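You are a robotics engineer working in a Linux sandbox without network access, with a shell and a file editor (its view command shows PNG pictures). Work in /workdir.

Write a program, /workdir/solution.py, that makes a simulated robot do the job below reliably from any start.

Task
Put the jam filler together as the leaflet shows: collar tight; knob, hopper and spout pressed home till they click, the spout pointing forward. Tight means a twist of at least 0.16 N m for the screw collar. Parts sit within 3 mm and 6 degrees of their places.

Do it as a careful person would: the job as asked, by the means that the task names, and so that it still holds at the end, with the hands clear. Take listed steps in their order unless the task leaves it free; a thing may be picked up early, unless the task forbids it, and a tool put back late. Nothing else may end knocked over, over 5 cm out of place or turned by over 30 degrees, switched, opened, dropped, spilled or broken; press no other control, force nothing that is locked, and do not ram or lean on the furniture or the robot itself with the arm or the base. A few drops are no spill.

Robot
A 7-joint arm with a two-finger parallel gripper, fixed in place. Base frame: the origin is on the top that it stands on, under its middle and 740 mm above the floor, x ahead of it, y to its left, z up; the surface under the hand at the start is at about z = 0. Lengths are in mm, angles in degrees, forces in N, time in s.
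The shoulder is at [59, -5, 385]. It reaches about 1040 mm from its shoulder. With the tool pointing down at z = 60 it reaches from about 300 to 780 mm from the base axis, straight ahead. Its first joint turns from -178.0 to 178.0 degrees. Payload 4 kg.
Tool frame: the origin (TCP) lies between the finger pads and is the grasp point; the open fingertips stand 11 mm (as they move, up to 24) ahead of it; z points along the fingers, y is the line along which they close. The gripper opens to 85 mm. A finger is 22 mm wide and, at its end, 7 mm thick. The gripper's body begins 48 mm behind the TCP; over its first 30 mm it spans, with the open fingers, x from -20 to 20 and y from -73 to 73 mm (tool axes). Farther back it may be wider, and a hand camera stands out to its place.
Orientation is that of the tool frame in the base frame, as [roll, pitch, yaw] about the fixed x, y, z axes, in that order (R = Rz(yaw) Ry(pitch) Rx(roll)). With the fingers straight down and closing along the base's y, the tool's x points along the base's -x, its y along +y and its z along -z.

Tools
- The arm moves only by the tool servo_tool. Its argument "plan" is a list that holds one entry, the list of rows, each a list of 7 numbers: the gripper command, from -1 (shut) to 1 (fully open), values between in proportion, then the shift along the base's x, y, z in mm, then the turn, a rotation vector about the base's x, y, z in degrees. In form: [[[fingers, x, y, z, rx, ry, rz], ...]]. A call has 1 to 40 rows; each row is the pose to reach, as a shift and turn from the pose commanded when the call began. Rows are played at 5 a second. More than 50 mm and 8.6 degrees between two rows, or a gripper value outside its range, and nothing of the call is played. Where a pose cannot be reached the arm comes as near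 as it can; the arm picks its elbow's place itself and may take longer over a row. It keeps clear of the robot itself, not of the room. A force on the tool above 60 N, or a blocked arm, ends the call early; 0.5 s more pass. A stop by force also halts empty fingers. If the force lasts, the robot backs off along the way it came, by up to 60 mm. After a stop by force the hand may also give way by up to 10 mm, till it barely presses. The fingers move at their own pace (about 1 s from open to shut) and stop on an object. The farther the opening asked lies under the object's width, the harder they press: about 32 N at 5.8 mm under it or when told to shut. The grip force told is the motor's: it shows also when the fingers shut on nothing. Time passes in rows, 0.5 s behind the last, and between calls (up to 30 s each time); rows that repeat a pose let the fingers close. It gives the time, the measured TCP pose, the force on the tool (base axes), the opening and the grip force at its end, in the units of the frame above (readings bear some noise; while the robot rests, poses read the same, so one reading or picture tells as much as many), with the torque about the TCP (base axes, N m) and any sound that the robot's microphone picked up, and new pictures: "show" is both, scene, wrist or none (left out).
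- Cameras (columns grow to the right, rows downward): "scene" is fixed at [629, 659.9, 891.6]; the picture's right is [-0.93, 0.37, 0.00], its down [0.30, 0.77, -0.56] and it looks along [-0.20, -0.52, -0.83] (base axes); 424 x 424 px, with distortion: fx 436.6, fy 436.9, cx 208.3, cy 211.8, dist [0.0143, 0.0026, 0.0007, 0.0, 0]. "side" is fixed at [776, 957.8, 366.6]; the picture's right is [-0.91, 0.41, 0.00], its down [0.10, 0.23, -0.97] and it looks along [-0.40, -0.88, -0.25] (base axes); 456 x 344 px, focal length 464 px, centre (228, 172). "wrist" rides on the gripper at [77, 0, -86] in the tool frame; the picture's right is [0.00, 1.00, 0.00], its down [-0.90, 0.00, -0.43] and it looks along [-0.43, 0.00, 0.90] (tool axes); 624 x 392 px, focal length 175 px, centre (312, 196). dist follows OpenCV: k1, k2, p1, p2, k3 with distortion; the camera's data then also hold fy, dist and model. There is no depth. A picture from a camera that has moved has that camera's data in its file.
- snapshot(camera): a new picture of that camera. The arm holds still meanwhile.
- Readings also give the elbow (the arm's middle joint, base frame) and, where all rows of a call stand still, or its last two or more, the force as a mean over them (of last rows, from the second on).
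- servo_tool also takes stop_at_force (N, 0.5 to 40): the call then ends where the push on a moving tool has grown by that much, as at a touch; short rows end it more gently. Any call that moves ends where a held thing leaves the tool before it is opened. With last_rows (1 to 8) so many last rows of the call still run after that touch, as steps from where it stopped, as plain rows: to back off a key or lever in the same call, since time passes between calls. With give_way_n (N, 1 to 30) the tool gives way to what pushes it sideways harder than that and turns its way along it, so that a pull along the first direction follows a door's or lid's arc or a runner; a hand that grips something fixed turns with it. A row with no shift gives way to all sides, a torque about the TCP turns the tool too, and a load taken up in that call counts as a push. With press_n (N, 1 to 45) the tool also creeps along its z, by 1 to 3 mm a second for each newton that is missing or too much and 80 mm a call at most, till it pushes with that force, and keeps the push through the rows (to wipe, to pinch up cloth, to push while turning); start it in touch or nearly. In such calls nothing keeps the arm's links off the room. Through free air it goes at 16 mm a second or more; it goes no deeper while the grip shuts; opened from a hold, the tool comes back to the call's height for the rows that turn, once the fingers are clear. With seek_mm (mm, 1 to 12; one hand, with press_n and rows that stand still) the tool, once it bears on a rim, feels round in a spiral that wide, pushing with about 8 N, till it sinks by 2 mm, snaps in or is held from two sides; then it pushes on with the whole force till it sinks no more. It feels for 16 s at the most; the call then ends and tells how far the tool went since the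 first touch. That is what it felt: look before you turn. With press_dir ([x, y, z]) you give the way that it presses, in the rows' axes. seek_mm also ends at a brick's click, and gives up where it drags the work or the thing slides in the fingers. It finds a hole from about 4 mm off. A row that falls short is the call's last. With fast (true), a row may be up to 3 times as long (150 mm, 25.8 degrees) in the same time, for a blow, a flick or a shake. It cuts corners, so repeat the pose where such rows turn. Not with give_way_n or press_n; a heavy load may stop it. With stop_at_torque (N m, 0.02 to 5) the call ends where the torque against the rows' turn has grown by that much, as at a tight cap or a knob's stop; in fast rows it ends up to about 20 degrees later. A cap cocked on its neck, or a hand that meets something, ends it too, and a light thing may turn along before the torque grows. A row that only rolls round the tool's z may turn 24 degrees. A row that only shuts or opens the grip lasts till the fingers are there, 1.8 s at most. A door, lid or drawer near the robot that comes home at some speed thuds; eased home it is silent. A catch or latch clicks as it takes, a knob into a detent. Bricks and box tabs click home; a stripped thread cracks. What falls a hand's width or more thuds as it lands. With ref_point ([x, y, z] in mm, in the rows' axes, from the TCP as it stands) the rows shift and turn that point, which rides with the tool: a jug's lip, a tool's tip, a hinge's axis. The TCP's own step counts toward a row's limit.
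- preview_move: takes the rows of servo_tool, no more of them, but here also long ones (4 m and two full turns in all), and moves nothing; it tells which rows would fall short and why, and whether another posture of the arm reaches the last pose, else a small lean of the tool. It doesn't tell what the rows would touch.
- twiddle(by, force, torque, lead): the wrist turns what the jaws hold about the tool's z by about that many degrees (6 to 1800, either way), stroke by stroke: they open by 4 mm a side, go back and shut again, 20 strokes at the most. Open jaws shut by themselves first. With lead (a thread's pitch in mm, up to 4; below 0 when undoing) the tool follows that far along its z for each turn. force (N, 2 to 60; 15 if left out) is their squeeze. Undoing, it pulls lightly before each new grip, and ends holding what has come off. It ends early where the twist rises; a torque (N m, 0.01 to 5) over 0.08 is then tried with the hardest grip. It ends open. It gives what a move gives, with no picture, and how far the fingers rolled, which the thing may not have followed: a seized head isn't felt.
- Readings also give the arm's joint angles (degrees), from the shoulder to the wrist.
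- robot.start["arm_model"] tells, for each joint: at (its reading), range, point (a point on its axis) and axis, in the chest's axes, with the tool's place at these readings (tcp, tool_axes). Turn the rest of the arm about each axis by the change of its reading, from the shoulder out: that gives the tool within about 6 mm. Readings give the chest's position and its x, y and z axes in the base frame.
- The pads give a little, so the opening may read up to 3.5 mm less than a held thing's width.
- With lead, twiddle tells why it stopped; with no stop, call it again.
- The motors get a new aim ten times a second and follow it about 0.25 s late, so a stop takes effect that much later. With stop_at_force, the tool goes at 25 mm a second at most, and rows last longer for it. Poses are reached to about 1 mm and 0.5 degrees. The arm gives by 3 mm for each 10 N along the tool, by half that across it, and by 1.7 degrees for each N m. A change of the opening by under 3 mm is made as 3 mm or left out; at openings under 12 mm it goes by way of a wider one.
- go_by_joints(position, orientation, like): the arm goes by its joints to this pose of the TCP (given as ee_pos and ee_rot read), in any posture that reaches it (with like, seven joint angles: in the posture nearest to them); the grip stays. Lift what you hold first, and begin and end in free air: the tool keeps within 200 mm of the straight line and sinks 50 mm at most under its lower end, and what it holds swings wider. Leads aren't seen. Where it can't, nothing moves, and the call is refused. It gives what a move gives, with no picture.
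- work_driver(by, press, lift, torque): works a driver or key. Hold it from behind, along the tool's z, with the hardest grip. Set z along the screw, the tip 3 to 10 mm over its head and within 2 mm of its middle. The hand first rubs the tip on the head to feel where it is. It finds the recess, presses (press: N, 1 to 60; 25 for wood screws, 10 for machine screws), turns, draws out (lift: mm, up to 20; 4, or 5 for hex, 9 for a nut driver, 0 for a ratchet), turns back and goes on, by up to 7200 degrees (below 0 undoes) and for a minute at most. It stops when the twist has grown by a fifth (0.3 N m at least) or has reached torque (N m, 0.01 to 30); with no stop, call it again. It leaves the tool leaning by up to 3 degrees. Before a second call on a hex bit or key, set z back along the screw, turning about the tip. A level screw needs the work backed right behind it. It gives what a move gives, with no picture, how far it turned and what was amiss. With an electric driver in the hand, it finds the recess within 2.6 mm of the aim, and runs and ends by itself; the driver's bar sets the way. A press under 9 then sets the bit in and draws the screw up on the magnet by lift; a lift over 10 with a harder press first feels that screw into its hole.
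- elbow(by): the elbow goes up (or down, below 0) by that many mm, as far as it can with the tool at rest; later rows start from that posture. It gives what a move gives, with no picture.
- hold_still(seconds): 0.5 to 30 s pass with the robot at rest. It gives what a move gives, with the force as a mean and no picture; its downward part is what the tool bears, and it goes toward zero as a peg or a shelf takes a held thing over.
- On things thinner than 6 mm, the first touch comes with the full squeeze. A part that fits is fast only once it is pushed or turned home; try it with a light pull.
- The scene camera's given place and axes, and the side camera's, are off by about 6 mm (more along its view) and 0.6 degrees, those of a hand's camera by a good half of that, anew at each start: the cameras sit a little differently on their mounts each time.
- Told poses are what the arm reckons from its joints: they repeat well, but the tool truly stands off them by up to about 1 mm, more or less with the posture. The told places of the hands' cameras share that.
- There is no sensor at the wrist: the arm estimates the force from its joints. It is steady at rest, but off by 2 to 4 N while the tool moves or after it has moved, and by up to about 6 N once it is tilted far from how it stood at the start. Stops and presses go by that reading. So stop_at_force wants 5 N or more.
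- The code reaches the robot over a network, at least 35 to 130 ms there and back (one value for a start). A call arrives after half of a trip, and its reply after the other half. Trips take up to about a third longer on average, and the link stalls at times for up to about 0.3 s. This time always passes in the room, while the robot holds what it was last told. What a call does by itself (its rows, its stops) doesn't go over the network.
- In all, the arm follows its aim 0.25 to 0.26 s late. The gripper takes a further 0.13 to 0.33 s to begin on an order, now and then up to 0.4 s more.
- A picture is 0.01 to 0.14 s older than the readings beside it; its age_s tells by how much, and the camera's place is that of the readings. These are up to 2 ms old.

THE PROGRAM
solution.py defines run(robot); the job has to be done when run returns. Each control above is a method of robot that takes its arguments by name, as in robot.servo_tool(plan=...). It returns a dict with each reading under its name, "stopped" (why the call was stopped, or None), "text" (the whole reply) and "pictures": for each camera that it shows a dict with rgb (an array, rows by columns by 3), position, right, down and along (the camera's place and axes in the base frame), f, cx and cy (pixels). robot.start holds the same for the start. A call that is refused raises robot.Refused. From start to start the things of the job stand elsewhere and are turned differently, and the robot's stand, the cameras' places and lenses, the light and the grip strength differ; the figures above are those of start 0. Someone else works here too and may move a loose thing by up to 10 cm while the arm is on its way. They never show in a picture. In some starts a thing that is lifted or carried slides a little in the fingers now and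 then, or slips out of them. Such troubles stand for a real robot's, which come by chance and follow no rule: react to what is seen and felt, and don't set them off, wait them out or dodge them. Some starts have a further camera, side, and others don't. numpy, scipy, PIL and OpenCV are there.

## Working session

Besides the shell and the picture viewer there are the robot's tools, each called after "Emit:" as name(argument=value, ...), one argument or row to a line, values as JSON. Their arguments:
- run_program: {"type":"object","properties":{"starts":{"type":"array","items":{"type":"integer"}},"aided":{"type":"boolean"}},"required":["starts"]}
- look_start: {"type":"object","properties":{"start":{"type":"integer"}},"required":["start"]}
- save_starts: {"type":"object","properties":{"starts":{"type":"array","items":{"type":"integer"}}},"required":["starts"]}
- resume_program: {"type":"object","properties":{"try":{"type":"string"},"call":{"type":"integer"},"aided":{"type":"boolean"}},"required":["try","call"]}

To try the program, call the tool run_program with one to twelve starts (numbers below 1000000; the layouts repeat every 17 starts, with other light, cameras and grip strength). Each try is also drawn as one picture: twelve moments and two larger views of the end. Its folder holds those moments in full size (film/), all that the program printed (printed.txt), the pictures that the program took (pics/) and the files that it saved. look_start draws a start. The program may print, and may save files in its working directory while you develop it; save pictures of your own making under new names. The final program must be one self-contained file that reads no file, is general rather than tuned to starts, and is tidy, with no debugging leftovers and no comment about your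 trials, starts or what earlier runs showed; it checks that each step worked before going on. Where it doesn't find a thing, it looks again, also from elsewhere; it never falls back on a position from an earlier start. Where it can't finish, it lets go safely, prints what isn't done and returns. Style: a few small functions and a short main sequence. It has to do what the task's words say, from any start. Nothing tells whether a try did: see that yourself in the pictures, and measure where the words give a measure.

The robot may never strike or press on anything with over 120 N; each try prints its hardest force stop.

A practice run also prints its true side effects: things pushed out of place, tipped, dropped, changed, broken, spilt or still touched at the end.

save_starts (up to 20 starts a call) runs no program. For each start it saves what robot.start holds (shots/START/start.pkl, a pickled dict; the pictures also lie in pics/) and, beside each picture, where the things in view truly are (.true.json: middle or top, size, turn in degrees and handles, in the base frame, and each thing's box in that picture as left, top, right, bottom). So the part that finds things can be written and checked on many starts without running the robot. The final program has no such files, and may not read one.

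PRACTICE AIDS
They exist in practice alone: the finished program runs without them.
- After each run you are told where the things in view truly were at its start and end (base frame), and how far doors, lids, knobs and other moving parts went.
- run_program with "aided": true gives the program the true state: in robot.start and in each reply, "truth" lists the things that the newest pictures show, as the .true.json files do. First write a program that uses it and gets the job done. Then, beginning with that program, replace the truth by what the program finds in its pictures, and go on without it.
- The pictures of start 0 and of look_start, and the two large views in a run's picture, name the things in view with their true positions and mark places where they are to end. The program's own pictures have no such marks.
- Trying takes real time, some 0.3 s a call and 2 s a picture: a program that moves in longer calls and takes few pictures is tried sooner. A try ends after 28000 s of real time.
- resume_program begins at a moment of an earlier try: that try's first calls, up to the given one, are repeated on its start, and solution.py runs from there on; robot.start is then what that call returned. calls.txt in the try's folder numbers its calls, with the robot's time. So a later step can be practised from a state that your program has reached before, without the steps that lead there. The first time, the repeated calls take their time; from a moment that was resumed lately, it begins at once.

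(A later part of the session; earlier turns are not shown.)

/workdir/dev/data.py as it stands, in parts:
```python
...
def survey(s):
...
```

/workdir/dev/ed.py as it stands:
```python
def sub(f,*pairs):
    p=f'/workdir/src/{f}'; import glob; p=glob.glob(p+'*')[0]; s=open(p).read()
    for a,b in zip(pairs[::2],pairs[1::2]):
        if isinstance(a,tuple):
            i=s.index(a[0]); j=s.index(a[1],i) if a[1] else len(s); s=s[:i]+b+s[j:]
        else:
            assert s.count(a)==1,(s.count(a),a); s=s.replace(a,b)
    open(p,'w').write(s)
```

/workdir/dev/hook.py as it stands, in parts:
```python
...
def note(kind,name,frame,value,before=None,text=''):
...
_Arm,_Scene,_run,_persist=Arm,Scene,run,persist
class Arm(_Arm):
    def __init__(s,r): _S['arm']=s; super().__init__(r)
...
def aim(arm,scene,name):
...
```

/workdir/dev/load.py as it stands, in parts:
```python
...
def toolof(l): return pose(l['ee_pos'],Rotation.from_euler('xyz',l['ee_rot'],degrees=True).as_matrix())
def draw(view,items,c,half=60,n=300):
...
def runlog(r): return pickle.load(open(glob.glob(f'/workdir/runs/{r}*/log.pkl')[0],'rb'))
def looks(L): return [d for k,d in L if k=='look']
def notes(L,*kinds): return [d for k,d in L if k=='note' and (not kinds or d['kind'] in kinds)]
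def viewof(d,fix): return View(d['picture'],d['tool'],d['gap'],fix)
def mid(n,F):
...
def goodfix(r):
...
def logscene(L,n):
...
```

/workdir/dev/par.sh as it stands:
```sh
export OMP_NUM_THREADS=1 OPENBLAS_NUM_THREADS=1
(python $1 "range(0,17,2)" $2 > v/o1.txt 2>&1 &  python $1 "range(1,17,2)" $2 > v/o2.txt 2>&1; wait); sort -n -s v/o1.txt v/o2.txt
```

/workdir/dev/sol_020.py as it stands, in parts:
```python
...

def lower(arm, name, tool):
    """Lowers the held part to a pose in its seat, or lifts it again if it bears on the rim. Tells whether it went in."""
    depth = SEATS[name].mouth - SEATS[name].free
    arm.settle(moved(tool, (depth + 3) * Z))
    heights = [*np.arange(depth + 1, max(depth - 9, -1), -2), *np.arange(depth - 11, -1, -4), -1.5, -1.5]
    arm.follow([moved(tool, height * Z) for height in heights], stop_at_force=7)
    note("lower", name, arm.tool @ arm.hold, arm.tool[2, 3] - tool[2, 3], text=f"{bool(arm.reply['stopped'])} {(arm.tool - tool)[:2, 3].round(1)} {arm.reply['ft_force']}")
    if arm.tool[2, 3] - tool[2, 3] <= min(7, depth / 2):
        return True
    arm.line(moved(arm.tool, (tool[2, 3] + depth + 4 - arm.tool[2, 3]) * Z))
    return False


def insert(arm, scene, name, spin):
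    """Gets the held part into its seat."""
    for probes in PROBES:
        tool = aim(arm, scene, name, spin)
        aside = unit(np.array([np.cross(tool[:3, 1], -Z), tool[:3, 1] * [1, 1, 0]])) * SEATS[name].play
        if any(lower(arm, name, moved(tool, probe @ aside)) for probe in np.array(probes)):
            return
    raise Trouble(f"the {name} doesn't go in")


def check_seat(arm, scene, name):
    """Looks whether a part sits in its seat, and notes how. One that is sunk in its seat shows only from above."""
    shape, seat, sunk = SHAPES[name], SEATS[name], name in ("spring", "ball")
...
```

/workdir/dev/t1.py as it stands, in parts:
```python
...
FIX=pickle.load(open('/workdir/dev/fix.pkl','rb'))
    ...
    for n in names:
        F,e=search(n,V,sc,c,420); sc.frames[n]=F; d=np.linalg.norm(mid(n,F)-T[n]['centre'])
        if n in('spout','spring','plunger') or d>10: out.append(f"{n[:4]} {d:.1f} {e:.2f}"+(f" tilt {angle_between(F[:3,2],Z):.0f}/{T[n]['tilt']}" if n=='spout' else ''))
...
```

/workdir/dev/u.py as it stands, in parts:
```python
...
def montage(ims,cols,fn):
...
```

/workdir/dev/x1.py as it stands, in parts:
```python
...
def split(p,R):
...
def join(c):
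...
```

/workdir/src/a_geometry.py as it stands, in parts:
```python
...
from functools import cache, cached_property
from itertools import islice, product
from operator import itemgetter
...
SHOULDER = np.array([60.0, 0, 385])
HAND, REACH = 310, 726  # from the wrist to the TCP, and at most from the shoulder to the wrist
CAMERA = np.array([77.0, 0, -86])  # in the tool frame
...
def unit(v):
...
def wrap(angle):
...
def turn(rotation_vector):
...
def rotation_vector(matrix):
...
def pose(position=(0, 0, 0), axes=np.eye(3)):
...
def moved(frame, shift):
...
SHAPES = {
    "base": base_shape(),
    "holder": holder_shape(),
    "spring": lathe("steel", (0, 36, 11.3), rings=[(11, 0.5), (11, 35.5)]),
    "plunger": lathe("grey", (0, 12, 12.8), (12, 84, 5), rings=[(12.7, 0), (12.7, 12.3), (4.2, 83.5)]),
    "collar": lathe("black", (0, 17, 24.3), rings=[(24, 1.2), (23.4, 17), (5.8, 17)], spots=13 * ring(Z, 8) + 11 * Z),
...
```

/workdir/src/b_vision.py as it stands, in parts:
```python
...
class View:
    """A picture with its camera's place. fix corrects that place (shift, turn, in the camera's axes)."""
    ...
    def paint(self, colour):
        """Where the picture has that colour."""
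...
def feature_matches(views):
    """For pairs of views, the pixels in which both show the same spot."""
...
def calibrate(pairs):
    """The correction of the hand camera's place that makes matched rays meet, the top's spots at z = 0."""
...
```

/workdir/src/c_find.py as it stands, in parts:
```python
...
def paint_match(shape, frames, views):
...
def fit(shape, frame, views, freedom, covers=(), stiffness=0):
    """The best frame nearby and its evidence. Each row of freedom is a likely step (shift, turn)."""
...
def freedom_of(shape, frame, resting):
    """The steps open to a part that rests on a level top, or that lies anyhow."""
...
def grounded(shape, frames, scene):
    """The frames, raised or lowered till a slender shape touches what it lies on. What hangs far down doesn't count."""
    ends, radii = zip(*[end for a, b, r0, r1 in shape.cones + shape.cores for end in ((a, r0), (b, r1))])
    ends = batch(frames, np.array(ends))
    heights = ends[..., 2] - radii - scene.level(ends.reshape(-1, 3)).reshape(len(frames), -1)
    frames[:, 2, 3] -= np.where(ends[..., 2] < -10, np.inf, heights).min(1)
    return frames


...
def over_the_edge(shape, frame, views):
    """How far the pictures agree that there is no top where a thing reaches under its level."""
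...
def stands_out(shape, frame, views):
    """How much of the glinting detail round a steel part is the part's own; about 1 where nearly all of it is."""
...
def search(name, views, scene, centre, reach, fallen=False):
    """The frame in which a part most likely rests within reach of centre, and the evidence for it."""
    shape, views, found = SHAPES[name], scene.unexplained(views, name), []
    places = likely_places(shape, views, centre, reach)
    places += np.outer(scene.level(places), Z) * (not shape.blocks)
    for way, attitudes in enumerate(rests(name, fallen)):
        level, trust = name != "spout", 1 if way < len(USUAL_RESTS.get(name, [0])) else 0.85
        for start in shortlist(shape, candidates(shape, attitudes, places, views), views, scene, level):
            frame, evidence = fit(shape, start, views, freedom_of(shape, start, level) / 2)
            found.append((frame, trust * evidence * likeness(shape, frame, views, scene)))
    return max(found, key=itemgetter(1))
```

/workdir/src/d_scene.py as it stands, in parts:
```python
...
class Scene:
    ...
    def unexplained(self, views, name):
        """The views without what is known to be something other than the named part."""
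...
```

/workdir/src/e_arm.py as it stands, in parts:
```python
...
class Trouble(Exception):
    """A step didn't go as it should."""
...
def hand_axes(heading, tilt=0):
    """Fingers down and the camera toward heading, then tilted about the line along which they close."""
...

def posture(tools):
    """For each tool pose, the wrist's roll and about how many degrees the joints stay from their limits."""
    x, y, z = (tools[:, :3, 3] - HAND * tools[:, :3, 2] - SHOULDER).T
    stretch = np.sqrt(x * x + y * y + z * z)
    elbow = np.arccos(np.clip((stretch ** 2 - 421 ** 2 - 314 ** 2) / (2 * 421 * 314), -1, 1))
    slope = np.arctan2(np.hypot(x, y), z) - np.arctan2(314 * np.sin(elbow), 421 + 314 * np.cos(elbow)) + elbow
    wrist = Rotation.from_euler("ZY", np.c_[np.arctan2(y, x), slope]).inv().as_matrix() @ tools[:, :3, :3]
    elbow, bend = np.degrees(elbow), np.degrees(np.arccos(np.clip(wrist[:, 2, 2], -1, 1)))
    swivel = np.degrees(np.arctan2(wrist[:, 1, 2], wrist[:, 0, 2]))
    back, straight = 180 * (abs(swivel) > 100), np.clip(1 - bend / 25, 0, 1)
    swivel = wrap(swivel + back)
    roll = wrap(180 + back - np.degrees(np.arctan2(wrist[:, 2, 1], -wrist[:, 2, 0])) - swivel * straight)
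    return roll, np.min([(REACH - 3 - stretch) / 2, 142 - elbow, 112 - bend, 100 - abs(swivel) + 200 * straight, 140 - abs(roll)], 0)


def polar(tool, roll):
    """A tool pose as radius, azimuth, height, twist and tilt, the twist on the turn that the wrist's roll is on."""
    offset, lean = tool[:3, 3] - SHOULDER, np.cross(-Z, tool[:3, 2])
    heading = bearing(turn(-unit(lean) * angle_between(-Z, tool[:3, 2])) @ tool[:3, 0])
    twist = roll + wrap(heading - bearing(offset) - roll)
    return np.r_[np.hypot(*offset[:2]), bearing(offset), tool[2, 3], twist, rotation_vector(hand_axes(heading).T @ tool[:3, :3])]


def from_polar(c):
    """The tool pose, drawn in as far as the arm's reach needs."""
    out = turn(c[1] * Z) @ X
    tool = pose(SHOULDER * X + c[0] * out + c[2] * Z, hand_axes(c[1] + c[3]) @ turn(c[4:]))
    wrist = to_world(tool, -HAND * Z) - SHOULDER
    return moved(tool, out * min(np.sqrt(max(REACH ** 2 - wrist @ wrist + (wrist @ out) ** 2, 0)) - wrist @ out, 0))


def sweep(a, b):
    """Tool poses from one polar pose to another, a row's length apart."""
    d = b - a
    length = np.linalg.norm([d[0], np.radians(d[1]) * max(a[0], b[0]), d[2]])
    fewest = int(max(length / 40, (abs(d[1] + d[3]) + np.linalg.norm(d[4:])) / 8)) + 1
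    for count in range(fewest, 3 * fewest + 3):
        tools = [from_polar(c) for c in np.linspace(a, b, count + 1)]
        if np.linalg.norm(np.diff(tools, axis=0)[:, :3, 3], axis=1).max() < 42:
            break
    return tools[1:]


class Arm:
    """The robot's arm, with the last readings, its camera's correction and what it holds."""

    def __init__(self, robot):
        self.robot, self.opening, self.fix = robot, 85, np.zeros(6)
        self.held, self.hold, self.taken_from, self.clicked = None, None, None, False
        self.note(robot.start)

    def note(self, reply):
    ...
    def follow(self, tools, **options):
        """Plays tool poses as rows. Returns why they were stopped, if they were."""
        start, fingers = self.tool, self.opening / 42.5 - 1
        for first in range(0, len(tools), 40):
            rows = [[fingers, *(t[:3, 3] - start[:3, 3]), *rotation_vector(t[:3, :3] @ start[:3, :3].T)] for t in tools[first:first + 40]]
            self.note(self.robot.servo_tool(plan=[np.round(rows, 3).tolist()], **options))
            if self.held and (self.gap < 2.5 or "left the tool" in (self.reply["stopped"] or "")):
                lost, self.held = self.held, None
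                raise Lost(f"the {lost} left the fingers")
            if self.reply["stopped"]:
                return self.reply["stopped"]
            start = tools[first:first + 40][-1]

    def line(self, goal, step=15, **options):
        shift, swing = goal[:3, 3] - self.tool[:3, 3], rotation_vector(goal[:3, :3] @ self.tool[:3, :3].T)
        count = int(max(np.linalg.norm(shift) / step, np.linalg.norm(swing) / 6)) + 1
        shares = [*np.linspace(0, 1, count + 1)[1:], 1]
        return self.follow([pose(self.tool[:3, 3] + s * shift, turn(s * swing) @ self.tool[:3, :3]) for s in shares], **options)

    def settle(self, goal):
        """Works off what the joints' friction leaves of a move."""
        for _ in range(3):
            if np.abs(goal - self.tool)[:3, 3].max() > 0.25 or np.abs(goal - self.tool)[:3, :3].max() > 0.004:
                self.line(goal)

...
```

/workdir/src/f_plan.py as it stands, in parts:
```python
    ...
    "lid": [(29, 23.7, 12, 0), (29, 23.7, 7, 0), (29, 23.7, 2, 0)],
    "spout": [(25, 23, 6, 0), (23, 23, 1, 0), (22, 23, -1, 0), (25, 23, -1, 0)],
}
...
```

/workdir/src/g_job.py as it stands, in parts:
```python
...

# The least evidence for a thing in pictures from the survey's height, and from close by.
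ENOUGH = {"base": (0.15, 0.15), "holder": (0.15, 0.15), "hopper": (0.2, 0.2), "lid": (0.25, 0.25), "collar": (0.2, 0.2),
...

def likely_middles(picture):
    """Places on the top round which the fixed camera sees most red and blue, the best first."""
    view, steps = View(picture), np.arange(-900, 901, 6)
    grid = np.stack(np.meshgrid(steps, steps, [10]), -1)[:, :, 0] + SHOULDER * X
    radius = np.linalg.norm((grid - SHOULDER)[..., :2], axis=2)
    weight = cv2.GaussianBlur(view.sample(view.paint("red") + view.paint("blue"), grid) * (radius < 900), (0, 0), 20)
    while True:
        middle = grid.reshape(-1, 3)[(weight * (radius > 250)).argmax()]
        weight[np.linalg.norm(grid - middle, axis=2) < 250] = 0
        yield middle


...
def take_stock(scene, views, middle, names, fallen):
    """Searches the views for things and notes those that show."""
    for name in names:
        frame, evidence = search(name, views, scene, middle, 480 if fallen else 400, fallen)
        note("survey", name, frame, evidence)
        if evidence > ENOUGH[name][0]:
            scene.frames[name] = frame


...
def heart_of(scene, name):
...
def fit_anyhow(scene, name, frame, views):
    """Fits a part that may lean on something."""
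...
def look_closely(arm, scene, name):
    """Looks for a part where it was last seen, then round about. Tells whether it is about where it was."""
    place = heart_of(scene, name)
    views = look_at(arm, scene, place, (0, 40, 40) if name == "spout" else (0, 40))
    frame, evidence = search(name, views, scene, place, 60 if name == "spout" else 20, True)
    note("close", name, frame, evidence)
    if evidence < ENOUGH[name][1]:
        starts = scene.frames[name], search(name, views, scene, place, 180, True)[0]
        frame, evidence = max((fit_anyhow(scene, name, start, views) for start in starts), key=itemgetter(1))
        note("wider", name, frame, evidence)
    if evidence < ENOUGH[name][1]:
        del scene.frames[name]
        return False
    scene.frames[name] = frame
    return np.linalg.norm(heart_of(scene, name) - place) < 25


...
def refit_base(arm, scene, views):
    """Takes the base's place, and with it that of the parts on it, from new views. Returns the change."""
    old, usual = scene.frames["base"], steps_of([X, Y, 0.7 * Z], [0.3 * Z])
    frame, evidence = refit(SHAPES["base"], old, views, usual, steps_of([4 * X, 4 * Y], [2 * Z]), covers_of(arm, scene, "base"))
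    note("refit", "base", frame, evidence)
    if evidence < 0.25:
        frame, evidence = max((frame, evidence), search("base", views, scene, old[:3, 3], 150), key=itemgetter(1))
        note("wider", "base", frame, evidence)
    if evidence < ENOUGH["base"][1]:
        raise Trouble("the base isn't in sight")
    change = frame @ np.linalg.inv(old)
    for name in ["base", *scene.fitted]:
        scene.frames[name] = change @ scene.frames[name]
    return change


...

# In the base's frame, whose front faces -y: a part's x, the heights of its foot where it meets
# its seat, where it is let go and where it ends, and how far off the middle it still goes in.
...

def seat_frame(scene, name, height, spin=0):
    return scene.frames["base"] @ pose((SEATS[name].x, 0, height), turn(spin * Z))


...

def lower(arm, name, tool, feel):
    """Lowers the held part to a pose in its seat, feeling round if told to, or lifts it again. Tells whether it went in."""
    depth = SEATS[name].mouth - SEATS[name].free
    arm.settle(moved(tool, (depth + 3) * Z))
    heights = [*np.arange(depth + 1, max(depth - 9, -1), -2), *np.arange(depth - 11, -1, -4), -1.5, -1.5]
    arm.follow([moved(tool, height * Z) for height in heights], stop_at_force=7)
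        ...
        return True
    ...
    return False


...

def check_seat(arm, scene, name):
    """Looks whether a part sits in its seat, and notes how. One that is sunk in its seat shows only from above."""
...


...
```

Emit:
run_program(
  starts=[13,7],
  aided=true,
)

```text
start 13: the program ran to its end; ended at 1030 s after 439 calls; force stops 0; side effects: none; picture: runs/022_start13/film.png
truly, at the start (base frame, mm): jam filler base middle [315.0, 483.0, 53.0], turned -88.0 degrees; spring middle [425.0, 390.0, 18.0], turned -97.0 degrees; plunger middle [437.0, 441.0, 42.0], turned 144.0 degrees; valve ball middle [134.0, 656.0, 9.0], turned 82.0 degrees; hopper lid middle [156.0, 409.0, 17.0], turned 28.0 degrees; screw collar middle [179.0, 287.0, 9.0], turned -150.0 degrees; red plunger knob middle [344.0, 272.0, 14.0], turned -49.0 degrees; spout middle [393.0, 733.0, -13.0], turned 171.0 degrees; jam hopper middle [390.0, 655.0, 60.0], turned 90.0 degrees; window gable middle [448.0, 55.0, 62.0], turned -90.0 degrees; door gable middle [406.0, 55.0, 62.0], turned -90.0 degrees; leaflet middle [575.0, 456.0, 133.0], turned -90.0 degrees; gingerbread chimney middle [330.0, 170.0, 20.0], turned -90.0 degrees; gingerbread wall middle [364.0, 55.0, 40.0], turned -90.0 degrees; gingerbread wall middle [322.0, 55.0, 40.0], turned -90.0 degrees; biscuit rack middle [385.0, 55.0, 10.0], turned -90.0 degrees
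truly, at the end (base frame, mm): jam filler base middle [315.0, 483.0, 53.0], turned -89.0 degrees; spring middle [315.0, 459.0, 63.0], turned -116.0 degrees; plunger middle [315.0, 458.0, 123.0], turned 150.0 degrees; hopper lid middle [314.0, 539.0, 155.0], turned 27.0 degrees; screw collar middle [315.0, 458.0, 102.0], turned -147.0 degrees; red plunger knob middle [315.0, 458.0, 167.0], turned -44.0 degrees; spout middle [290.0, 409.0, 74.0], turned -87.0 degrees; jam hopper middle [313.0, 538.0, 95.0], turned -107.0 degrees; leaflet middle [575.0, 456.0, 133.0], turned -90.0 degrees; parts holder middle [315.0, 654.0, 13.0], turned -90.0 degrees; gingerbread chimney middle [330.0, 170.0, 20.0], turned -90.0 degrees
The jam filler is put together.

start 7: the program ran to its end; ended at 693 s after 279 calls; force stops 0; side effects: none; picture: runs/022_start7/film.png
truly, at the start (base frame, mm): jam filler base middle [265.0, -650.0, 53.0], turned 140.0 degrees; spring middle [317.0, -556.0, 18.0], turned -67.0 degrees; plunger middle [145.0, -674.0, 42.0], turned -42.0 degrees; valve ball middle [263.0, -466.0, 9.0], turned -48.0 degrees; hopper lid middle [492.0, -501.0, 17.0], turned -146.0 degrees; screw collar middle [30.0, -565.0, 9.0], turned 136.0 degrees; red plunger knob middle [433.0, -604.0, 14.0], turned 144.0 degrees; spout middle [347.0, -433.0, 7.0], turned -46.0 degrees; jam hopper middle [394.0, -814.0, 50.0], turned 100.0 degrees; window gable middle [-136.0, -426.0, 62.0], turned 135.0 degrees; door gable middle [-107.0, -397.0, 62.0], turned 135.0 degrees; gingerbread wall middle [-77.0, -367.0, 40.0], turned 135.0 degrees; gingerbread wall middle [-47.0, -337.0, 40.0], turned 135.0 degrees; biscuit rack middle [-92.0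, -382.0, 10.0], turned 135.0 degrees; gingerbread chimney middle [28.0, -424.0, 20.0], turned 135.0 degrees; leaflet middle [-402.0, -353.0, 133.0], turned 135.0 degrees
truly, at the end (base frame, mm): jam filler base middle [265.0, -650.0, 53.0], turned 140.0 degrees; spring middle [247.0, -635.0, 63.0], turned -69.0 degrees; plunger middle [246.0, -634.0, 123.0], turned -40.0 degrees; valve ball middle [263.0, -466.0, 9.0], turned -48.0 degrees; hopper lid middle [492.0, -501.0, 17.0], turned -146.0 degrees; screw collar middle [246.0, -634.0, 102.0], turned 142.0 degrees; red plunger knob middle [246.0, -634.0, 167.0], turned 141.0 degrees; spout middle [209.0, -595.0, 53.0], turned 21.0 degrees; jam hopper middle [394.0, -814.0, 50.0], turned 100.0 degrees; parts holder middle [382.0, -756.0, 13.0], turned 135.0 degrees; gingerbread chimney middle [28.0, -424.0, 20.0], turned 135.0 degrees; gingerbread roof middle [84.0, -317.0, 10.0], turned 135.0 degrees; leaflet middle [37.0, -791.0, 133.0], turned 135.0 degrees; gingerbread wall middle [-47.0, -337.0, 40.0], turned 135.0 degrees; gingerbread wall middle [-77.0, -367.0, 40.0], turned 135.0 degrees; door gable middle [-107.0, -397.0, 62.0], turned 135.0 degrees
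spout: the spout doesn't sit in its place
spout: the arm didn't get there (out of reach)
spout: the spout isn't where it was
Not done: install spout, install ball, install hopper, install lid
```

```bash
cd /workdir; for s in 13 7; do grep -E 'offset|lower|seek|seated|push|aside|\*|^[a-z]|turn' runs/022_start$s/trace.txt | cut -c1-210; done; sed -n '/install spout/,$p' runs/022_start7/trace.txt | grep -E 'close|wider|plan|hover|held' | cut -c1-130
```

```text
   0 offset [-2.4 -0.7  0. ]
 46 175s lower spring -0.71  False [0.5 0.2] [3.5, -0.6, 2.3]
 50 183s seated spring 0.26 err [-1.6  0.6  0.1] tilt 0/0 d [-1.6  2.   0. ] paint 0.00
   0 offset [-2.4  0.7  0. ]
 74 235s lower plunger 0.08  False [ 0.7 -0.3] [3.7, -3.2, 5.6]
 80 250s seated plunger 0.28 err [ 0.4 -0.2  0.5] tilt 0/0 d [-0.7  0.1  0.4] paint 0.95
   0 offset [-2.   1.5  0. ]
104 297s lower collar 53.65  True [0.5 1.2] [0.8, -0.5, 2.7]
105      * [] stopped in row 2: it sank and bears again, or is held from two sides; the commanded pose is now the measured one [315.4, 458.1, 128.9] 48.9
105 307s seek collar 0.35  [ 1.3 -0.8] [0.9, -0.9, 2.1] d in row 2: it sank and bears again, or is held from two sides; the commanded pose is now the measured one
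111 320s seated collar 0.47 err [ 0.8 -0.9 -0.7] tilt 0/0 d [-0.1 -0.6  0.2] paint 0.95
131 476s seated collar 0.47 err [ 0.9 -0.6 -0.6] tilt 0/0 d [-0.  -0.4 -0.7] paint 0.95
   0 offset [0.1 2.5 0. ]
159 520s lower knob 11.66  True [0.6 0.6] [0.1, -0.5, 2.0]
160 551s seek knob 11.86  [1.2 1.5] [0.4, -2.5, 9.9] , 1.0]]
165 561s lower knob 1.46  False [-0.4 -0.1] [-0.2, -2.6, 6.3]
171 576s seated knob 0.45 err [ 0.5 -1.  -0.1] tilt 0/0 d [-0.3 -0.   0.7] paint 0.95
180      * ['heard: snap'] None [317.7, 459.1, 205.1] 0.0
180 597s push knob 24.00  True [-2.7, -6.7, 24.8]
185 609s seated knob 0.45 err [ 0.5 -0.6 -0.6] tilt 0/0 d [-0.4 -0.6 -0.8] paint 0.95
195 670s aside hopper 5.97  width 5 rank 0.0 z 0.2
256 917s aside spout 31.49  width 22 rank 1.0 z 8.2
   0 offset [ 2.3 -1.   0. ]
302 1042s lower spout 10.64  True [-0.8  1. ] [0.9, 1.4, -1.9]
303 1063s seek spout -3.76  [-3.7  2.4] [1.2, 2.3, 6.6] , 1.0]]
309 1076s seated spout 0.29 err [ 1.7 -0.9 -2. ] tilt 4/3 yaw 1.1 d [-0.5 -1.6 -1.1] paint 0.67
309 1076s turn spout 103.54  22 of 22
327 1128s seated spout 0.34 err [ 0.6 -2.  -0.5] tilt 3/4 yaw 0.9 d [-0.7 -1.2  0.3] paint 0.56
333      * ['heard: snap'] None [316.1, 409.8, 122.8] 0.0
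333 1148s push spout 24.00  True [-1.6, -5.0, 23.7]
338 1165s seated spout 0.33 err [ 0.7 -1.7 -0.3] tilt 3/0 yaw 1.8 d [ 0.4 -1.2  0.5] paint 0.57
   0 offset [2.3 1.1 0. ]
362 1222s lower ball -1.67  False [-0.  -0.3] [-0.5, -0.9, 1.9]
366 1231s seated ball 0.52 err [-0.  -0.8  0.4] tilt 0/25 d [-1.9  0.2 -0. ] paint 0.91
   0 offset [-1.8  1.8  0. ]
388 1286s lower hopper 15.06  True [0.3 1.2] [0.5, -2.8, 0.7]
389      * [] stopped in row 2: it sank and bears again, or is held from two sides; the commanded pose is now the measured one [293.0, 576.3, 148.6] 5.1
389 1307s seek hopper 0.96  [ 3.4 -0.3] [-0.7, -2.4, 3.2] d in row 2: it sank and bears again, or is held from two sides; the commanded pose is now the measured one
395 1325s seated hopper 0.48 err [ 0.3 -0.8  0. ] tilt 0/0 d [-0.5 -0.7  0.7] paint 0.95
404      * ['heard: snap'] None [316.1, 541.8, 111.2] 0.0
404 1361s push hopper 24.00  True [-4.3, -9.7, 23.0]
409 1377s seated hopper 0.47 err [ 0.9 -1.4 -0.7] tilt 0/0 d [ 0.1 -1.1 -1. ] paint 0.95
   0 offset [1.6 1.9 0. ]
432 1449s lower lid 4.57  True [-0.8 -1. ] [-2.2, -3.0, 2.3]
433      * [] stopped in row 2: it sank and bears again, or is held from two sides; the commanded pose is now the measured one [313.4, 539.1, 179.3] 23.7
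433 1465s seek lid -0.73  [-1.7 -1.1] [-0.3, -3.2, 1.6] d in row 2: it sank and bears again, or is held from two sides; the commanded pose is now the measured one
439 1478s seated lid 0.41 err [ 0.3 -1.1 -0.7] tilt 0/0 d [ 0.2 -0.  -1.1] paint 0.95
   0 offset [-2.3 -1.   0. ]
 47 184s lower spring 13.69  True [-0.  -1.3] [0.1, -0.9, 0.8]
 48      * [] stopped in row 2: it sank and bears again, or is held from two sides; the commanded pose is now the measured one [245.7, -631.8, 129.1] 22.4
 48 204s seek spring -8.81  [2.8 3.9] [-0.4, -1.1, -0.5] d in row 2: it sank and bears again, or is held from two sides; the commanded pose is now the measured one
 52 213s seated spring 0.34 err [-1.5 -0.7 -0.1] tilt 0/0 d [ 0.4 -0.6 -0. ] paint 0.00
   0 offset [0.9 2.3 0. ]
 76 264s lower plunger -0.01  False [-0.4 -0.5] [-1.9, 0.7, 2.6]
 82 278s seated plunger 0.22 err [-2.1 -0.9 -0.8] tilt 0/0 d [-0.3  1.  -0.8] paint 0.95
   0 offset [-2.3 -1.   0. ]
106 330s lower collar 53.87  True [ 0.5 -0.7] [0.2, 0.2, 0.6]
107 368s seek collar 53.67  [-0.6 -1.2] [2.1, -0.9, 7.7] , 1.0]]
112 383s lower collar -0.03  False [0.2 0.9] [-0.6, 2.5, 1.7]
118 400s seated collar 0.46 err [-1.5 -1.  -1.3] tilt 0/0 d [-0.6  0.2 -0.4] paint 0.95
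138 533s seated collar 0.48 err [-1.5 -1.  -0.9] tilt 0/0 d [-0.6  0.2 -1. ] paint 0.95
   0 offset [-1.5 -2.   0. ]
162 583s lower knob 11.65  True [ 0.2 -0.4] [0.5, -0.9, 0.9]
163 619s seek knob 11.65  [-0.6 -1.1] [0.4, -0.9, 8.3] , 1.0]]
168 630s lower knob 11.85  True [ 1.  -0.5] [-0.8, -0.5, 0.8]
173 638s lower knob 11.25  True [ 0.9 -0.6] [-0.1, -1.9, 0.0]
178 646s lower knob 11.55  True [-0.1 -0.6] [-1.2, -0.7, 0.6]
183 655s lower knob 1.25  False [ 1.1 -0.2] [1.7, 1.4, 2.8]
189 666s seated knob 0.47 err [-1.1 -0.8 -0.8] tilt 0/0 d [-0.4  0.3  0.1] paint 0.95
198      * ['heard: snap'] None [246.0, -637.8, 205.1] 0.0
198 679s push knob 24.00  True [-0.3, 3.3, 23.9]
203 690s seated knob 0.48 err [-1.4 -0.9 -0.6] tilt 0/0 d [-0.7  0.4 -0.7] paint 0.95
   0 offset [ 2.3 -1.1  0. ]
228 757s lower spout 13.83  True [ 0.5 -0.2] [0.9, -0.2, -2.4]
229      * [] stopped in row 2: the held thing left the tool; the commanded pose is now the measured one [195.0, -595.1, 98.4] 0.0
235 800s seated spout 0.08 err [ 26.3 -15.6  20.4] tilt 3/90 yaw 89.4 d [-0.6 -1.2 -0.6] paint 0.48
spout: the spout doesn't sit in its place
249 857s aside spout 31.18  width 20 rank 1.0 z 4.0
spout: the arm didn't get there (out of reach)
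274 961s aside spout 30.61  width 21 rank 1.0 z 4.0
spout: the spout isn't where it was
209 710s close spout 0.22 err [-0.8 -0.6 -1.9] tilt 89/90 yaw 2.8 
209 710s plan spout 12.50  tilt 53 width 23 rank 1.5
212 721s hover spout 0.38 err [ 0.8  0.6 -1.9] tilt 89/90 yaw 5.4 d [1.6 1.2 0. ] 
222 745s held spout 0.36 err [-0.7  0.4 -2.9] tilt 0/1 yaw -0.3 d [-2.3  0.  -3.6] 22.8
222 746s wider base 0.22 err [-1.4 -0.8 -0.4] tilt 0/0 yaw -0.6 
224 750s held spout 0.30 err [-0.9 -0.3 -3.4] tilt 0/1 yaw 0.2 d [ 1.1 -0.8 -0.2] 22.8
229      * [] stopped in row 2: the held thing left the tool; the commanded pose is now the measured one [195.0, -595.1, 98.4] 0.0
243 822s close spout 0.21 err [-1.8  0.3 -1.2] tilt 89/90 yaw -9.7 
249 844s close spout 0.12 err [-2.5 -0.  -1.2] tilt 91/90 yaw 4.1 
252 883s hover spout 0.33 err [-2.3 -2.1 -1.2] tilt 91/90 yaw 6.3 d [ 0.2 -2.1  0. ] 
274 949s close spout 0.10 err [-2.5  0.4 -4.7] tilt 87/96 yaw -63.1 
277 979s hover spout 0.21 err [ -7.1 -11.6  -4.7] tilt 87/95 yaw -60.4 d [ -4.6 -12.    0. ] 
```

```bash
cd /workdir; cat > dev/t18.py <<'E'
# print moves: python dev/t18.py run from to
exec(open('/workdir/dev/load.py').read())
for k,d in runlog(sys.argv[1]):
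    if k=='move' and int(sys.argv[2])<=d['call']<=int(sys.argv[3]):
        p=d['reply']; T=toolof(p); ex=[l for l in p['text'].split('\n') if not l.startswith(('clock','ee_','ft_','finger_gap','grip_f','joint','elbow','chest','mean force'))]
        print(d['call'],np.round(p['ee_pos']),np.round(p['ee_rot']),np.round(p['joint angles']),p['finger_gap'],np.ravel(posture(T[None])).round(),' '.join(ex)[:170])
E
python dev/t18.py 022_start7 250 268
```

```text
250 [ 106. -529.  107.] [ 180.    0. -104.] [-86.  51.  -2.  88.   2.  42. -20.] 34.0 [-19.  54.] 
251 [ 242. -588.  112.] [-156.   27.   84.] [-66.  62. -19.  78.  65.  60.  91.] 34.4 [99. 41.] 
253 [ 247. -590.   86.] [-156.   27.   84.] [-65.  64. -18.  77.  66.  59.  89.] 34.0 [97. 43.] 
254 [ 244. -589.   76.] [-156.   28.   84.] [-65.  65. -17.  78.  68.  57.  88.] 34.0 [95. 45.] 
255 [ 244. -589.   75.] [-156.   27.   84.] [-65.  65. -18.  77.  67.  58.  88.] 34.0 [96. 44.] 
256 [ 245. -589.   76.] [-156.   27.   84.] [-65.  66. -17.  77.  67.  58.  88.] 34.0 [96. 44.] 
257 [ 244. -589.   76.] [-156.   27.   84.] [-65.  65. -18.  77.  67.  58.  88.] 34.0 [96. 44.] 
258 [ 245. -589.   76.] [-156.   27.   84.] [-65.  65. -18.  77.  67.  58.  88.] 19.9 [96. 44.] 
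259 [ 244. -589.   88.] [-156.   27.   84.] [-66.  64. -19.  77.  67.  59.  89.] 19.9 [97. 43.] 
260 [ 244. -589.  108.] [-156.   27.   84.] [-66.  62. -19.  78.  66.  60.  91.] 19.9 [99. 41.] 
261 [ 281. -512.  248.] [-156.   27.   13.] [-56.  72.  17.  22.   3. 118.  73.] 19.9 [69. -6.] out of reach, approached as far as the arm can: row 14 (row 14: joint 6 at its end (1 is at the shoulder); short by 10.0 mm and 7.0 degrees)
262 [ 281. -511.  260.] [-157.   27.   12.] [-55.  70.  18.  23.   3. 118.  73.] 19.9 [69. -7.] out of reach, approached as far as the arm can: row 2 (row 2: joint 6 at its end (1 is at the shoulder); short by 8.0 mm and 1.0 degrees)
263 [ 244. -588.  106.] [-156.   27.   84.] [-48.  61.  14.  79.  34.  44. 108.] 19.9 [98. 42.] 
264 [ 246. -589.   78.] [-156.   27.   84.] [-48.  64.  15.  78.  34.  42. 106.] 19.9 [96. 44.] 
265 [ 246. -589.   78.] [-156.   27.   84.] [-48.  64.  15.  78.  34.  42. 106.] 27.9 [96. 44.] 
266 [ 263. -574.  108.] [-156.   27.   84.] [-46.  60.  14.  79.  34.  45. 106.] 27.6 [97. 43.] 
267 [ 263. -574.  108.] [-156.   27.   84.] [-46.  60.  14.  79.  34.  45. 106.] 35.5 [97. 43.] 
268 [ 293. -548.  165.] [-156.   27.   84.] [-43.  54.  13.  79.  32.  52. 107.] 35.5 [100.  40.] 
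```

```bash
cd /workdir; cat > /tmp/e1.py <<'E'
exec(open('/workdir/dev/ed.py').read())
sub('a_','from itertools import islice, product','from itertools import islice, pairwise, product')
sub('e_',('def posture','def polar'),'''def joints(tools):
    """For each tool pose, the stretch from the shoulder to the wrist and the angles of the elbow and the wrist's joints."""
    x, y, z = (tools[:, :3, 3] - HAND * tools[:, :3, 2] - SHOULDER).T
    stretch = np.sqrt(x * x + y * y + z * z)
    elbow = np.arccos(np.clip((stretch ** 2 - UPPER_ARM ** 2 - FOREARM ** 2) / (2 * UPPER_ARM * FOREARM), -1, 1))
    slope = np.arctan2(np.hypot(x, y), z) - np.arctan2(FOREARM * np.sin(elbow), UPPER_ARM + FOREARM * np.cos(elbow)) + elbow
    wrist = Rotation.from_euler("ZY", np.c_[np.arctan2(y, x), slope]).inv().as_matrix() @ tools[:, :3, :3]
    return stretch, *np.degrees([elbow, np.arctan2(wrist[:, 1, 2], wrist[:, 0, 2]), np.arccos(np.clip(wrist[:, 2, 2], -1, 1)),
                                 np.arctan2(wrist[:, 2, 1], -wrist[:, 2, 0])])


def posture(tools):
    """For each tool pose, the wrist's roll and about how many degrees the joints stay from their limits."""
    stretch, elbow, swivel, bend, roll = joints(tools)
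    back, straight = 180 * (abs(swivel) > 100), np.clip(1 - bend / 25, 0, 1)
    swivel = wrap(swivel + back)
    roll = wrap(180 + back - roll - swivel * straight)
    return roll, np.min([(REACH - 3 - stretch) / 2, 142 - elbow, 112 - bend, 100 - abs(swivel) + 200 * straight, 140 - abs(roll)], 0)


''',('def from_polar','class Arm'),'''def from_polar(c):
    """The tool pose, drawn in and set upright as far as the arm's joints need."""
    out = turn(c[1] * Z) @ X
    tools = np.tile(pose(SHOULDER * X + c[0] * out + c[2] * Z), (41, 1, 1))
    tools[:, :3, :3] = hand_axes(c[1] + c[3]) @ turn(np.outer(np.linspace(1, 0, 41), c[4:]))
    wrists = tools[:, :3, 3] - HAND * tools[:, :3, 2] - SHOULDER
    spare = np.sqrt(np.maximum(REACH ** 2 - (wrists ** 2).sum(1) + (wrists @ out) ** 2, 0)) - wrists @ out
    tools[:, :3, 3] += np.outer(np.minimum(spare, 0), out)
    _, elbow, _, bend, _ = joints(tools)
    return tools[np.maximum(np.maximum(elbow - 143, bend - 114), 0).argmin()]


def sweep(a, b):
    """Tool poses from one polar pose to another, about a row's length apart."""
    d = b - a
    length = np.linalg.norm([d[0], np.radians(d[1]) * max(a[0], b[0]), d[2]])
    count = int(max(length / 40, (abs(d[1] + d[3]) + np.linalg.norm(d[4:])) / 8)) + 1
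    return [from_polar(c) for c in np.linspace(a, b, count + 1)[1:]]


def between(a, b, step, angle):
    """Poses on the straight way from one pose to another."""
    shift, swing = b[:3, 3] - a[:3, 3], rotation_vector(b[:3, :3] @ a[:3, :3].T)
    count = int(max(np.linalg.norm(shift) / step, np.linalg.norm(swing) / angle)) + 1
    return [pose(a[:3, 3] + share * shift, turn(share * swing) @ a[:3, :3]) for share in np.linspace(0, 1, count + 1)[1:]]


''','''        start, fingers = self.tool, self.opening / 42.5 - 1
''','''        start, fingers = self.tool, self.opening / 42.5 - 1
        tools = [tool for a, b in pairwise([start, *tools]) for tool in between(a, b, 45, 8.2)]
''',('        shift, swing = goal[:3, 3] - self.tool[:3, 3]','    def settle'),'''        return self.follow(between(self.tool, goal, step, 6) + [goal], **options)

''')
sub('a_','HAND, REACH = 310, 726  # from the wrist to the TCP, and at most from the shoulder to the wrist','UPPER_ARM, FOREARM, HAND = 421, 314, 310\nREACH = 726  # from the shoulder to the wrist')
sub('f_','[(25, 23, 6, 0), (23, 23, 1, 0), (22, 23, -1, 0), (25, 23, -1, 0)]','[(25, 23, 6, 0), (23, 23, 1, 0), (21, 23, -0.5, 0), (23, 23, -1, 0), (25, 23, -1, 0)]')
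sub('g_',('# In the base\'s frame, whose','def seat_frame'),'''# In the base's frame, whose front faces -y: a part's x, the heights of its foot where it meets its seat,
# where it may be let go and where it ends, and the step in which it is tried round about when it bears on the rim.
Seat = namedtuple("Seat", "x mouth free end step")
SEATS = {"spring": Seat(24, 105, 91, 45, 2.5), "plunger": Seat(24, 105, 81, 81, 2), "collar": Seat(24, 152, 99, 93.5, 1.5),
         "knob": Seat(24, 165, 153, 153, 1.5), "spout": Seat(72, 60, 49, 44, 1.5), "ball": Seat(-56, 66, 62, 26, 3),
         "hopper": Seat(-56, 60, 45, 45, 1.8), "lid": Seat(-56, 145, 138, 138, 2.2)}
ON_ROD = ("collar", "knob")
THREAD = 12  # how much higher the collar may rest while it is loose

# The tries in steps toward the camera and across, with a new look before each round.
PROBES = [[(0, 0)] + [(radius * np.cos(angle), radius * np.sin(angle)) for radius in radii for angle in np.radians(angles)]
          for radii, angles in (([1], (0, 180, 60, -120, -60, 120)), ([1.9], (0, 180, 30, -150, -30, 150, 60, -120, -60, 120, 90, -90)))]


''',('def lower','def check_seat'),'''def lower(arm, name, tool):
    """Lowers the held part into its seat, or lifts it again if it bears on the rim. Tells whether it went in."""
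    seat = SEATS[name]
    depth, last = seat.mouth - seat.free, max(seat.end - seat.free, -4) - 1.5
    arm.settle(moved(tool, (depth + 3) * Z))
    heights = [*np.arange(depth + 1, max(depth - 9, last), -2), *np.arange(depth - 11, last, -4), last, last]
    arm.follow([moved(tool, height * Z) for height in heights], stop_at_force=7)
    note("lower", name, arm.tool @ arm.hold, arm.tool[2, 3] - tool[2, 3], text=f"{bool(arm.reply['stopped'])} {(arm.tool - tool)[:2, 3].round(1)} {arm.reply['ft_force']}")
    if arm.tool[2, 3] - tool[2, 3] <= min(7, depth / 2):
        return True
    arm.line(moved(arm.tool, (tool[2, 3] + depth + 4 - arm.tool[2, 3]) * Z))
    return False


def insert(arm, scene, name):
    """Gets the held part into its seat."""
    for probes in PROBES:
        tool = aim(arm, scene, name)
        aside = unit(np.array([np.cross(tool[:3, 1], -Z), tool[:3, 1] * [1, 1, 0]])) * SEATS[name].step
        if any(lower(arm, name, moved(tool, probe @ aside)) for probe in np.array(probes)):
            return
    raise Trouble(f"the {name} doesn't go in")


''')
sub('c_','''            frame, evidence = fit(shape, start, views, freedom_of(shape, start, level) / 2)
''','''            frame, evidence = fit(shape, start, views, freedom_of(shape, start, level) / 2)
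            if not level and abs((settled := grounded(shape, np.array([frame]), scene)[0]) - frame).max() < 3:
                frame = settled
''')
E
python /tmp/e1.py; (python dev/t13.py 020,021_start1 spout > /tmp/a.txt & python dev/t13.py 022,021_start5 spout > /tmp/b.txt; wait); cat /tmp/a.txt /tmp/b.txt;  python dev/t14.py 020_start1 spout
```

```text
020_start1 176 close spout 0.20 (was 0.21) [-2.   0.6  0.6] tilt 89/90 10.3s
020_start3 184 close spout 0.12 (was 0.14) [-1.   0.6 -0.5] tilt 105/108 9.7s
020_start3 192 close spout 0.12 (was 0.14) [-0.9  0.5 -0.8] tilt 105/108 9.7s
020_start3 200 close spout 0.12 (was 0.12) [-1.   1.6  0.7] tilt 108/108 9.9s
020_start3 220 close spout 0.23 (was 0.21) [-0.9 -0.7 -2. ] tilt 90/90 9.7s
020_start4 176 close spout 0.12 (was 0.17) [0.3 2.6 0.6] tilt 91/90 9.9s
021_start12 178 close spout 0.27 (was 0.25) [-3.6  2.1  0.3] tilt 83/81 9.9s
021_start12 198 close spout 0.22 (was 0.22) [1.1 0.5 1.4] tilt 91/90 9.8s
021_start13 177 close spout 0.09 (was 0.10) [ 2.3 -3.1  2.9] tilt 91/90 9.2s
021_start13 183 close spout 0.12 (was 0.14) [-0.2 -2.7 -0.8] tilt 92/90 10.4s
021_start13 191 close spout 0.12 (was 0.14) [ 0.3 -1.7  1.9] tilt 90/90 10.3s
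021_start13 199 close spout 0.13 (was 0.16) [-0.  -2.3  2.3] tilt 91/90 9.6s
022_start13 191 close spout 0.11 (was 0.11) [ 1.3 -2.7 -1.7] tilt 91/90 10.4s
022_start13 216 close spout 0.06 (was 0.06) [-0.8 -2.1  1.6] tilt 90/90 9.5s
022_start13 236 close spout 0.06 (was 0.06) [ 0.2 -2.3 -1.1] tilt 90/90 10.0s
022_start13 256 close spout 0.08 (was 0.09) [ 0.9 -2.1  1.9] tilt 90/90 9.9s
022_start13 278 close spout 0.18 (was 0.18) [ 2.6 -1.  -1.2] tilt 92/90 9.3s
022_start13 284 close spout 0.19 (was 0.18) [ 2.8 -0.6  0.4] tilt 91/90 10.4s
022_start7 209 close spout 0.22 (was 0.22) [-0.8 -0.6 -1.9] tilt 89/90 9.4s
022_start7 243 close spout 0.21 (was 0.21) [-1.8  0.3 -1.8] tilt 89/90 9.2s
022_start7 249 close spout 0.12 (was 0.12) [-2.5 -0.  -2. ] tilt 91/90 9.9s
022_start7 274 close spout 0.10 (was 0.10) [-2.6  0.3 -1.9] tilt 88/96 9.0s
021_start5 237 close spout 0.19 (was 0.20) [-1.   1.8  1.4] tilt 90/90 9.5s
021_start5 243 close spout 0.18 (was 0.21) [-0.9  2.   0.7] tilt 87/90 9.8s
021_start5 249 close spout 0.19 (was 0.20) [-1.3  1.9  1.2] tilt 90/90 7.9s
021_start5 255 close spout 0.16 (was 0.17) [-0.7  1.9  0.4] tilt 90/90 7.1s
021_start5 275 close spout 0.21 (was 0.23) [-0.6  1.3  0.4] tilt 104/105 7.0s
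021_start5 331 close spout 0.19 (was 0.21) [-0.8  0.2  0.2] tilt 90/90 6.7s
spout tilt 90 yaw 0: aside cost 19.3 rank 0.0 to 90 tilts 1,1; SEAT cost 16.3 rank 0.5 tilts 45,45 21s
spout tilt 90 yaw 120: SEAT cost 17.7 rank 1.5 tilts 38,53 0s
spout tilt 90 yaw -120: SEAT cost 19.2 rank 1.5 tilts 38,53 0s
spout tilt 90 yaw 0: SEAT cost 18.5 rank 1.5 tilts 38,53 0s
spout tilt 90 yaw 120: SEAT cost 12.6 rank 2.0 tilts 38,53 0s
spout tilt 90 yaw -120: SEAT cost 15.2 rank 1.5 tilts 45,45 0s
spout tilt 90 yaw 0: SEAT cost 24.7 rank 1.5 tilts 38,53 0s
spout tilt 90 yaw 120: SEAT cost 18.4 rank 2.0 tilts 38,53 0s
spout tilt 90 yaw -120: SEAT cost 17.1 rank 1.5 tilts 45,45 0s
spout tilt 90 yaw 0: SEAT cost 16.5 rank 1.5 tilts 38,53 0s
spout tilt 90 yaw 120: SEAT cost 16.2 rank 2.0 tilts 38,53 0s
spout tilt 90 yaw -120: SEAT cost 12.0 rank 0.5 tilts 45,45 0s
```

```bash
cd /workdir; cat > /tmp/e1.py <<'E'
exec(open('/workdir/dev/ed.py').read())
sub('c_','''What hangs far down doesn't count."""''','''A pipe that hangs down doesn't count."""''',
'''    frames[:, 2, 3] -= np.where(ends[..., 2] < -10, np.inf, heights).min(1)''','''    hanging = (ends[..., 2].min(1, keepdims=True) < -15) & (np.array(radii) < 5)
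    frames[:, 2, 3] -= np.where(hanging, np.inf, heights).min(1)''')
sub('g_',('# The least evidence','def likely_middles'),'''# The least evidence for a thing, in the order in which they are searched for.
ENOUGH = {"base": 0.15, "holder": 0.15, "hopper": 0.2, "lid": 0.22, "collar": 0.18, "knob": 0.22, "ball": 0.15, "plunger": 0.15,
          "spout": 0.05, "spring": 0.05}


''','ENOUGH[name][0]','ENOUGH[name]','ENOUGH["base"][1]','ENOUGH["base"]',
('    if evidence < ENOUGH[name][1]:\n        starts','        del scene.frames[name]\n        return False'),'''    if evidence < ENOUGH[name] + 0.06:
        frame, evidence = max((frame, evidence), search(name, views, scene, place, 180, True), key=itemgetter(1))
        note("wider", name, frame, evidence)
    if evidence < ENOUGH[name]:
        frame, evidence = max((fit_anyhow(scene, name, start, views) for start in (frame, scene.frames[name])), key=itemgetter(1))
        note("wider", name, frame, evidence, text="anyhow")
    if evidence < ENOUGH[name]:
''')
E
python /tmp/e1.py; python - <<'E'
exec(open('/workdir/dev/load.py').read())
import data
old=pickle.load(open('/workdir/dev/fix.pkl','rb')); FIX={}
for s in range(17):
    S,T=data.survey(s); FIX[s]=calibrate(feature_matches([View(p,toolof(l),l['finger_gap']) for p,l in S]))
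    if abs(FIX[s]-old[s]).max()>1: print(s,old[s],FIX[s])
pickle.dump(FIX,open('/workdir/dev/fix.pkl','wb'))
E
sed -i "s/F,e=search(n,V,sc,c,420)/F,e=search(n,V,sc,heart_of(sc,'base') if n!='base' else c,400)/" dev/t1.py; sh dev/par.sh dev/t1.py
```

```text
0 plun 2.6 0.29 | spou 2.8 0.19 tilt 77/81 | spri 2.8 0.13
1 plun 2.2 0.30 | spou 3.1 0.26 tilt 81/90 | spri 1.5 0.13
2 plun 0.4 0.31 | spou 0.9 0.20 tilt 83/90 | spri 2.3 0.18
3 plun 2.0 0.30 | spou 443.1 0.04 tilt 81/109 | spri 1.5 0.15
4 plun 1.7 0.28 | spou 4.3 0.17 tilt 75/90 | spri 1.7 0.12
5 plun 1.0 0.29 | spou 3.9 0.21 tilt 82/90 | spri 1.7 0.22
6 plun 1.4 0.29 | spou 2.6 0.17 tilt 85/90 | spri 1.4 0.12
7 plun 2.2 0.26 | spou 2.5 0.22 tilt 87/90 | spri 2.2 0.21
8 plun 1.5 0.26 | spou 2.7 0.12 tilt 87/90 | spri 1.2 0.13
9 plun 2.0 0.27 | spou 3.1 0.19 tilt 91/96 | spri 1.6 0.18
10 plun 1.0 0.32 | spou 2.7 0.18 tilt 82/90 | spri 3.3 0.14
11 plun 1.0 0.27 | spou 2.6 0.21 tilt 84/90 | spri 0.8 0.16
12 plun 1.7 0.31 | spou 5.8 0.22 tilt 72/81 | spri 2.1 0.19
13 plun 1.4 0.25 | spou 25.0 0.11 tilt 101/90 | spri 1.5 0.15
14 plun 1.6 0.28 | spou 3.8 0.19 tilt 106/105 | spri 2.4 0.15
15 plun 3.1 0.30 | spou 10.1 0.10 tilt 75/98 | spri 2.6 0.12
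16 plun 2.2 0.26 | spou 0.9 0.14 tilt 84/90 | spri 4.3 0.14
```

```bash
cd /workdir; cat > /tmp/v.py <<'E'
exec(open('/workdir/dev/load.py').read())
import data
FIX=pickle.load(open('/workdir/dev/fix.pkl','rb')); s=3
S,T=data.survey(s); V=[View(p,toolof(l),l['finger_gap'],FIX[s]) for p,l in S]
L=runlog('020_start3'); n=[n for n in notes(L,'close') if n['call']==200][0]; sc=logscene(L,n); sh=SHAPES['spout']
sc.frames=pickle.load(open('dev/fr3.pkl','rb')); del sc.frames['spring']; sc.fitted=set()
V2=[viewof(d,goodfix('020_start3')) for d in looks(L)[:7]]
F0,e0=search('spout',[viewof(d,n['fix']) for d in looks(L) if 190<d['call']<=200][-3:],logscene(L,n),np.array(T['spout']['centre'],float),60)
for vs in (V,V2):
    U=sc.unexplained(vs,'spout'); F,e=fit(sh,F0,U,freedom_of(sh,F0,False)/2)
    print(mid('spout',F)-T['spout']['centre'],e,paint_match(sh,F[None],U),over_the_edge(sh,F,U),stands_out(sh,F,U),np.linalg.norm((F-sc.frames['base'])[:2,3]))
    for c,r in ((heart_of(sc,'base'),400),(np.array(T['spout']['centre'],float),60)):
        G,e=search('spout',vs,sc,c,r); print('   ',r,mid('spout',G)-T['spout']['centre'],e)
c=mid('spout',F0); vs=sorted(sc.unexplained(V,'spout'),key=lambda v:np.linalg.norm(v.eye-c))[:4]; ims=[draw(v,[(sh,F0)],c,70,250) for v in vs]
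for v in vs: w=copy(v); w.rgb=np.dstack([v.paint('steel')*300,v.paint('steel')*300,v.free*100]).astype(np.uint8); ims.append(draw(w,[],c,70,250))
montage(ims,4,'v/a.png')
E
python /tmp/v.py
```

```text
[-1.61  2.89 -0.1 ] 0.19257597340353444 [0.64] 1 1.1560107988176929 64.79478605649692
    400 [-342.94  278.65  -26.29] 0.04387592419965685
    60 [-1.58  2.91 -1.16] 0.14717425938218845
[-1.27  1.94 -1.58] 0.19547393213463107 [0.63] 1 1.2 65.7005481342911
    400 [-351.65  272.29  -34.11] 0.08270709388930458
    60 [-1.26  1.9  -1.25] 0.14526518825858234
```

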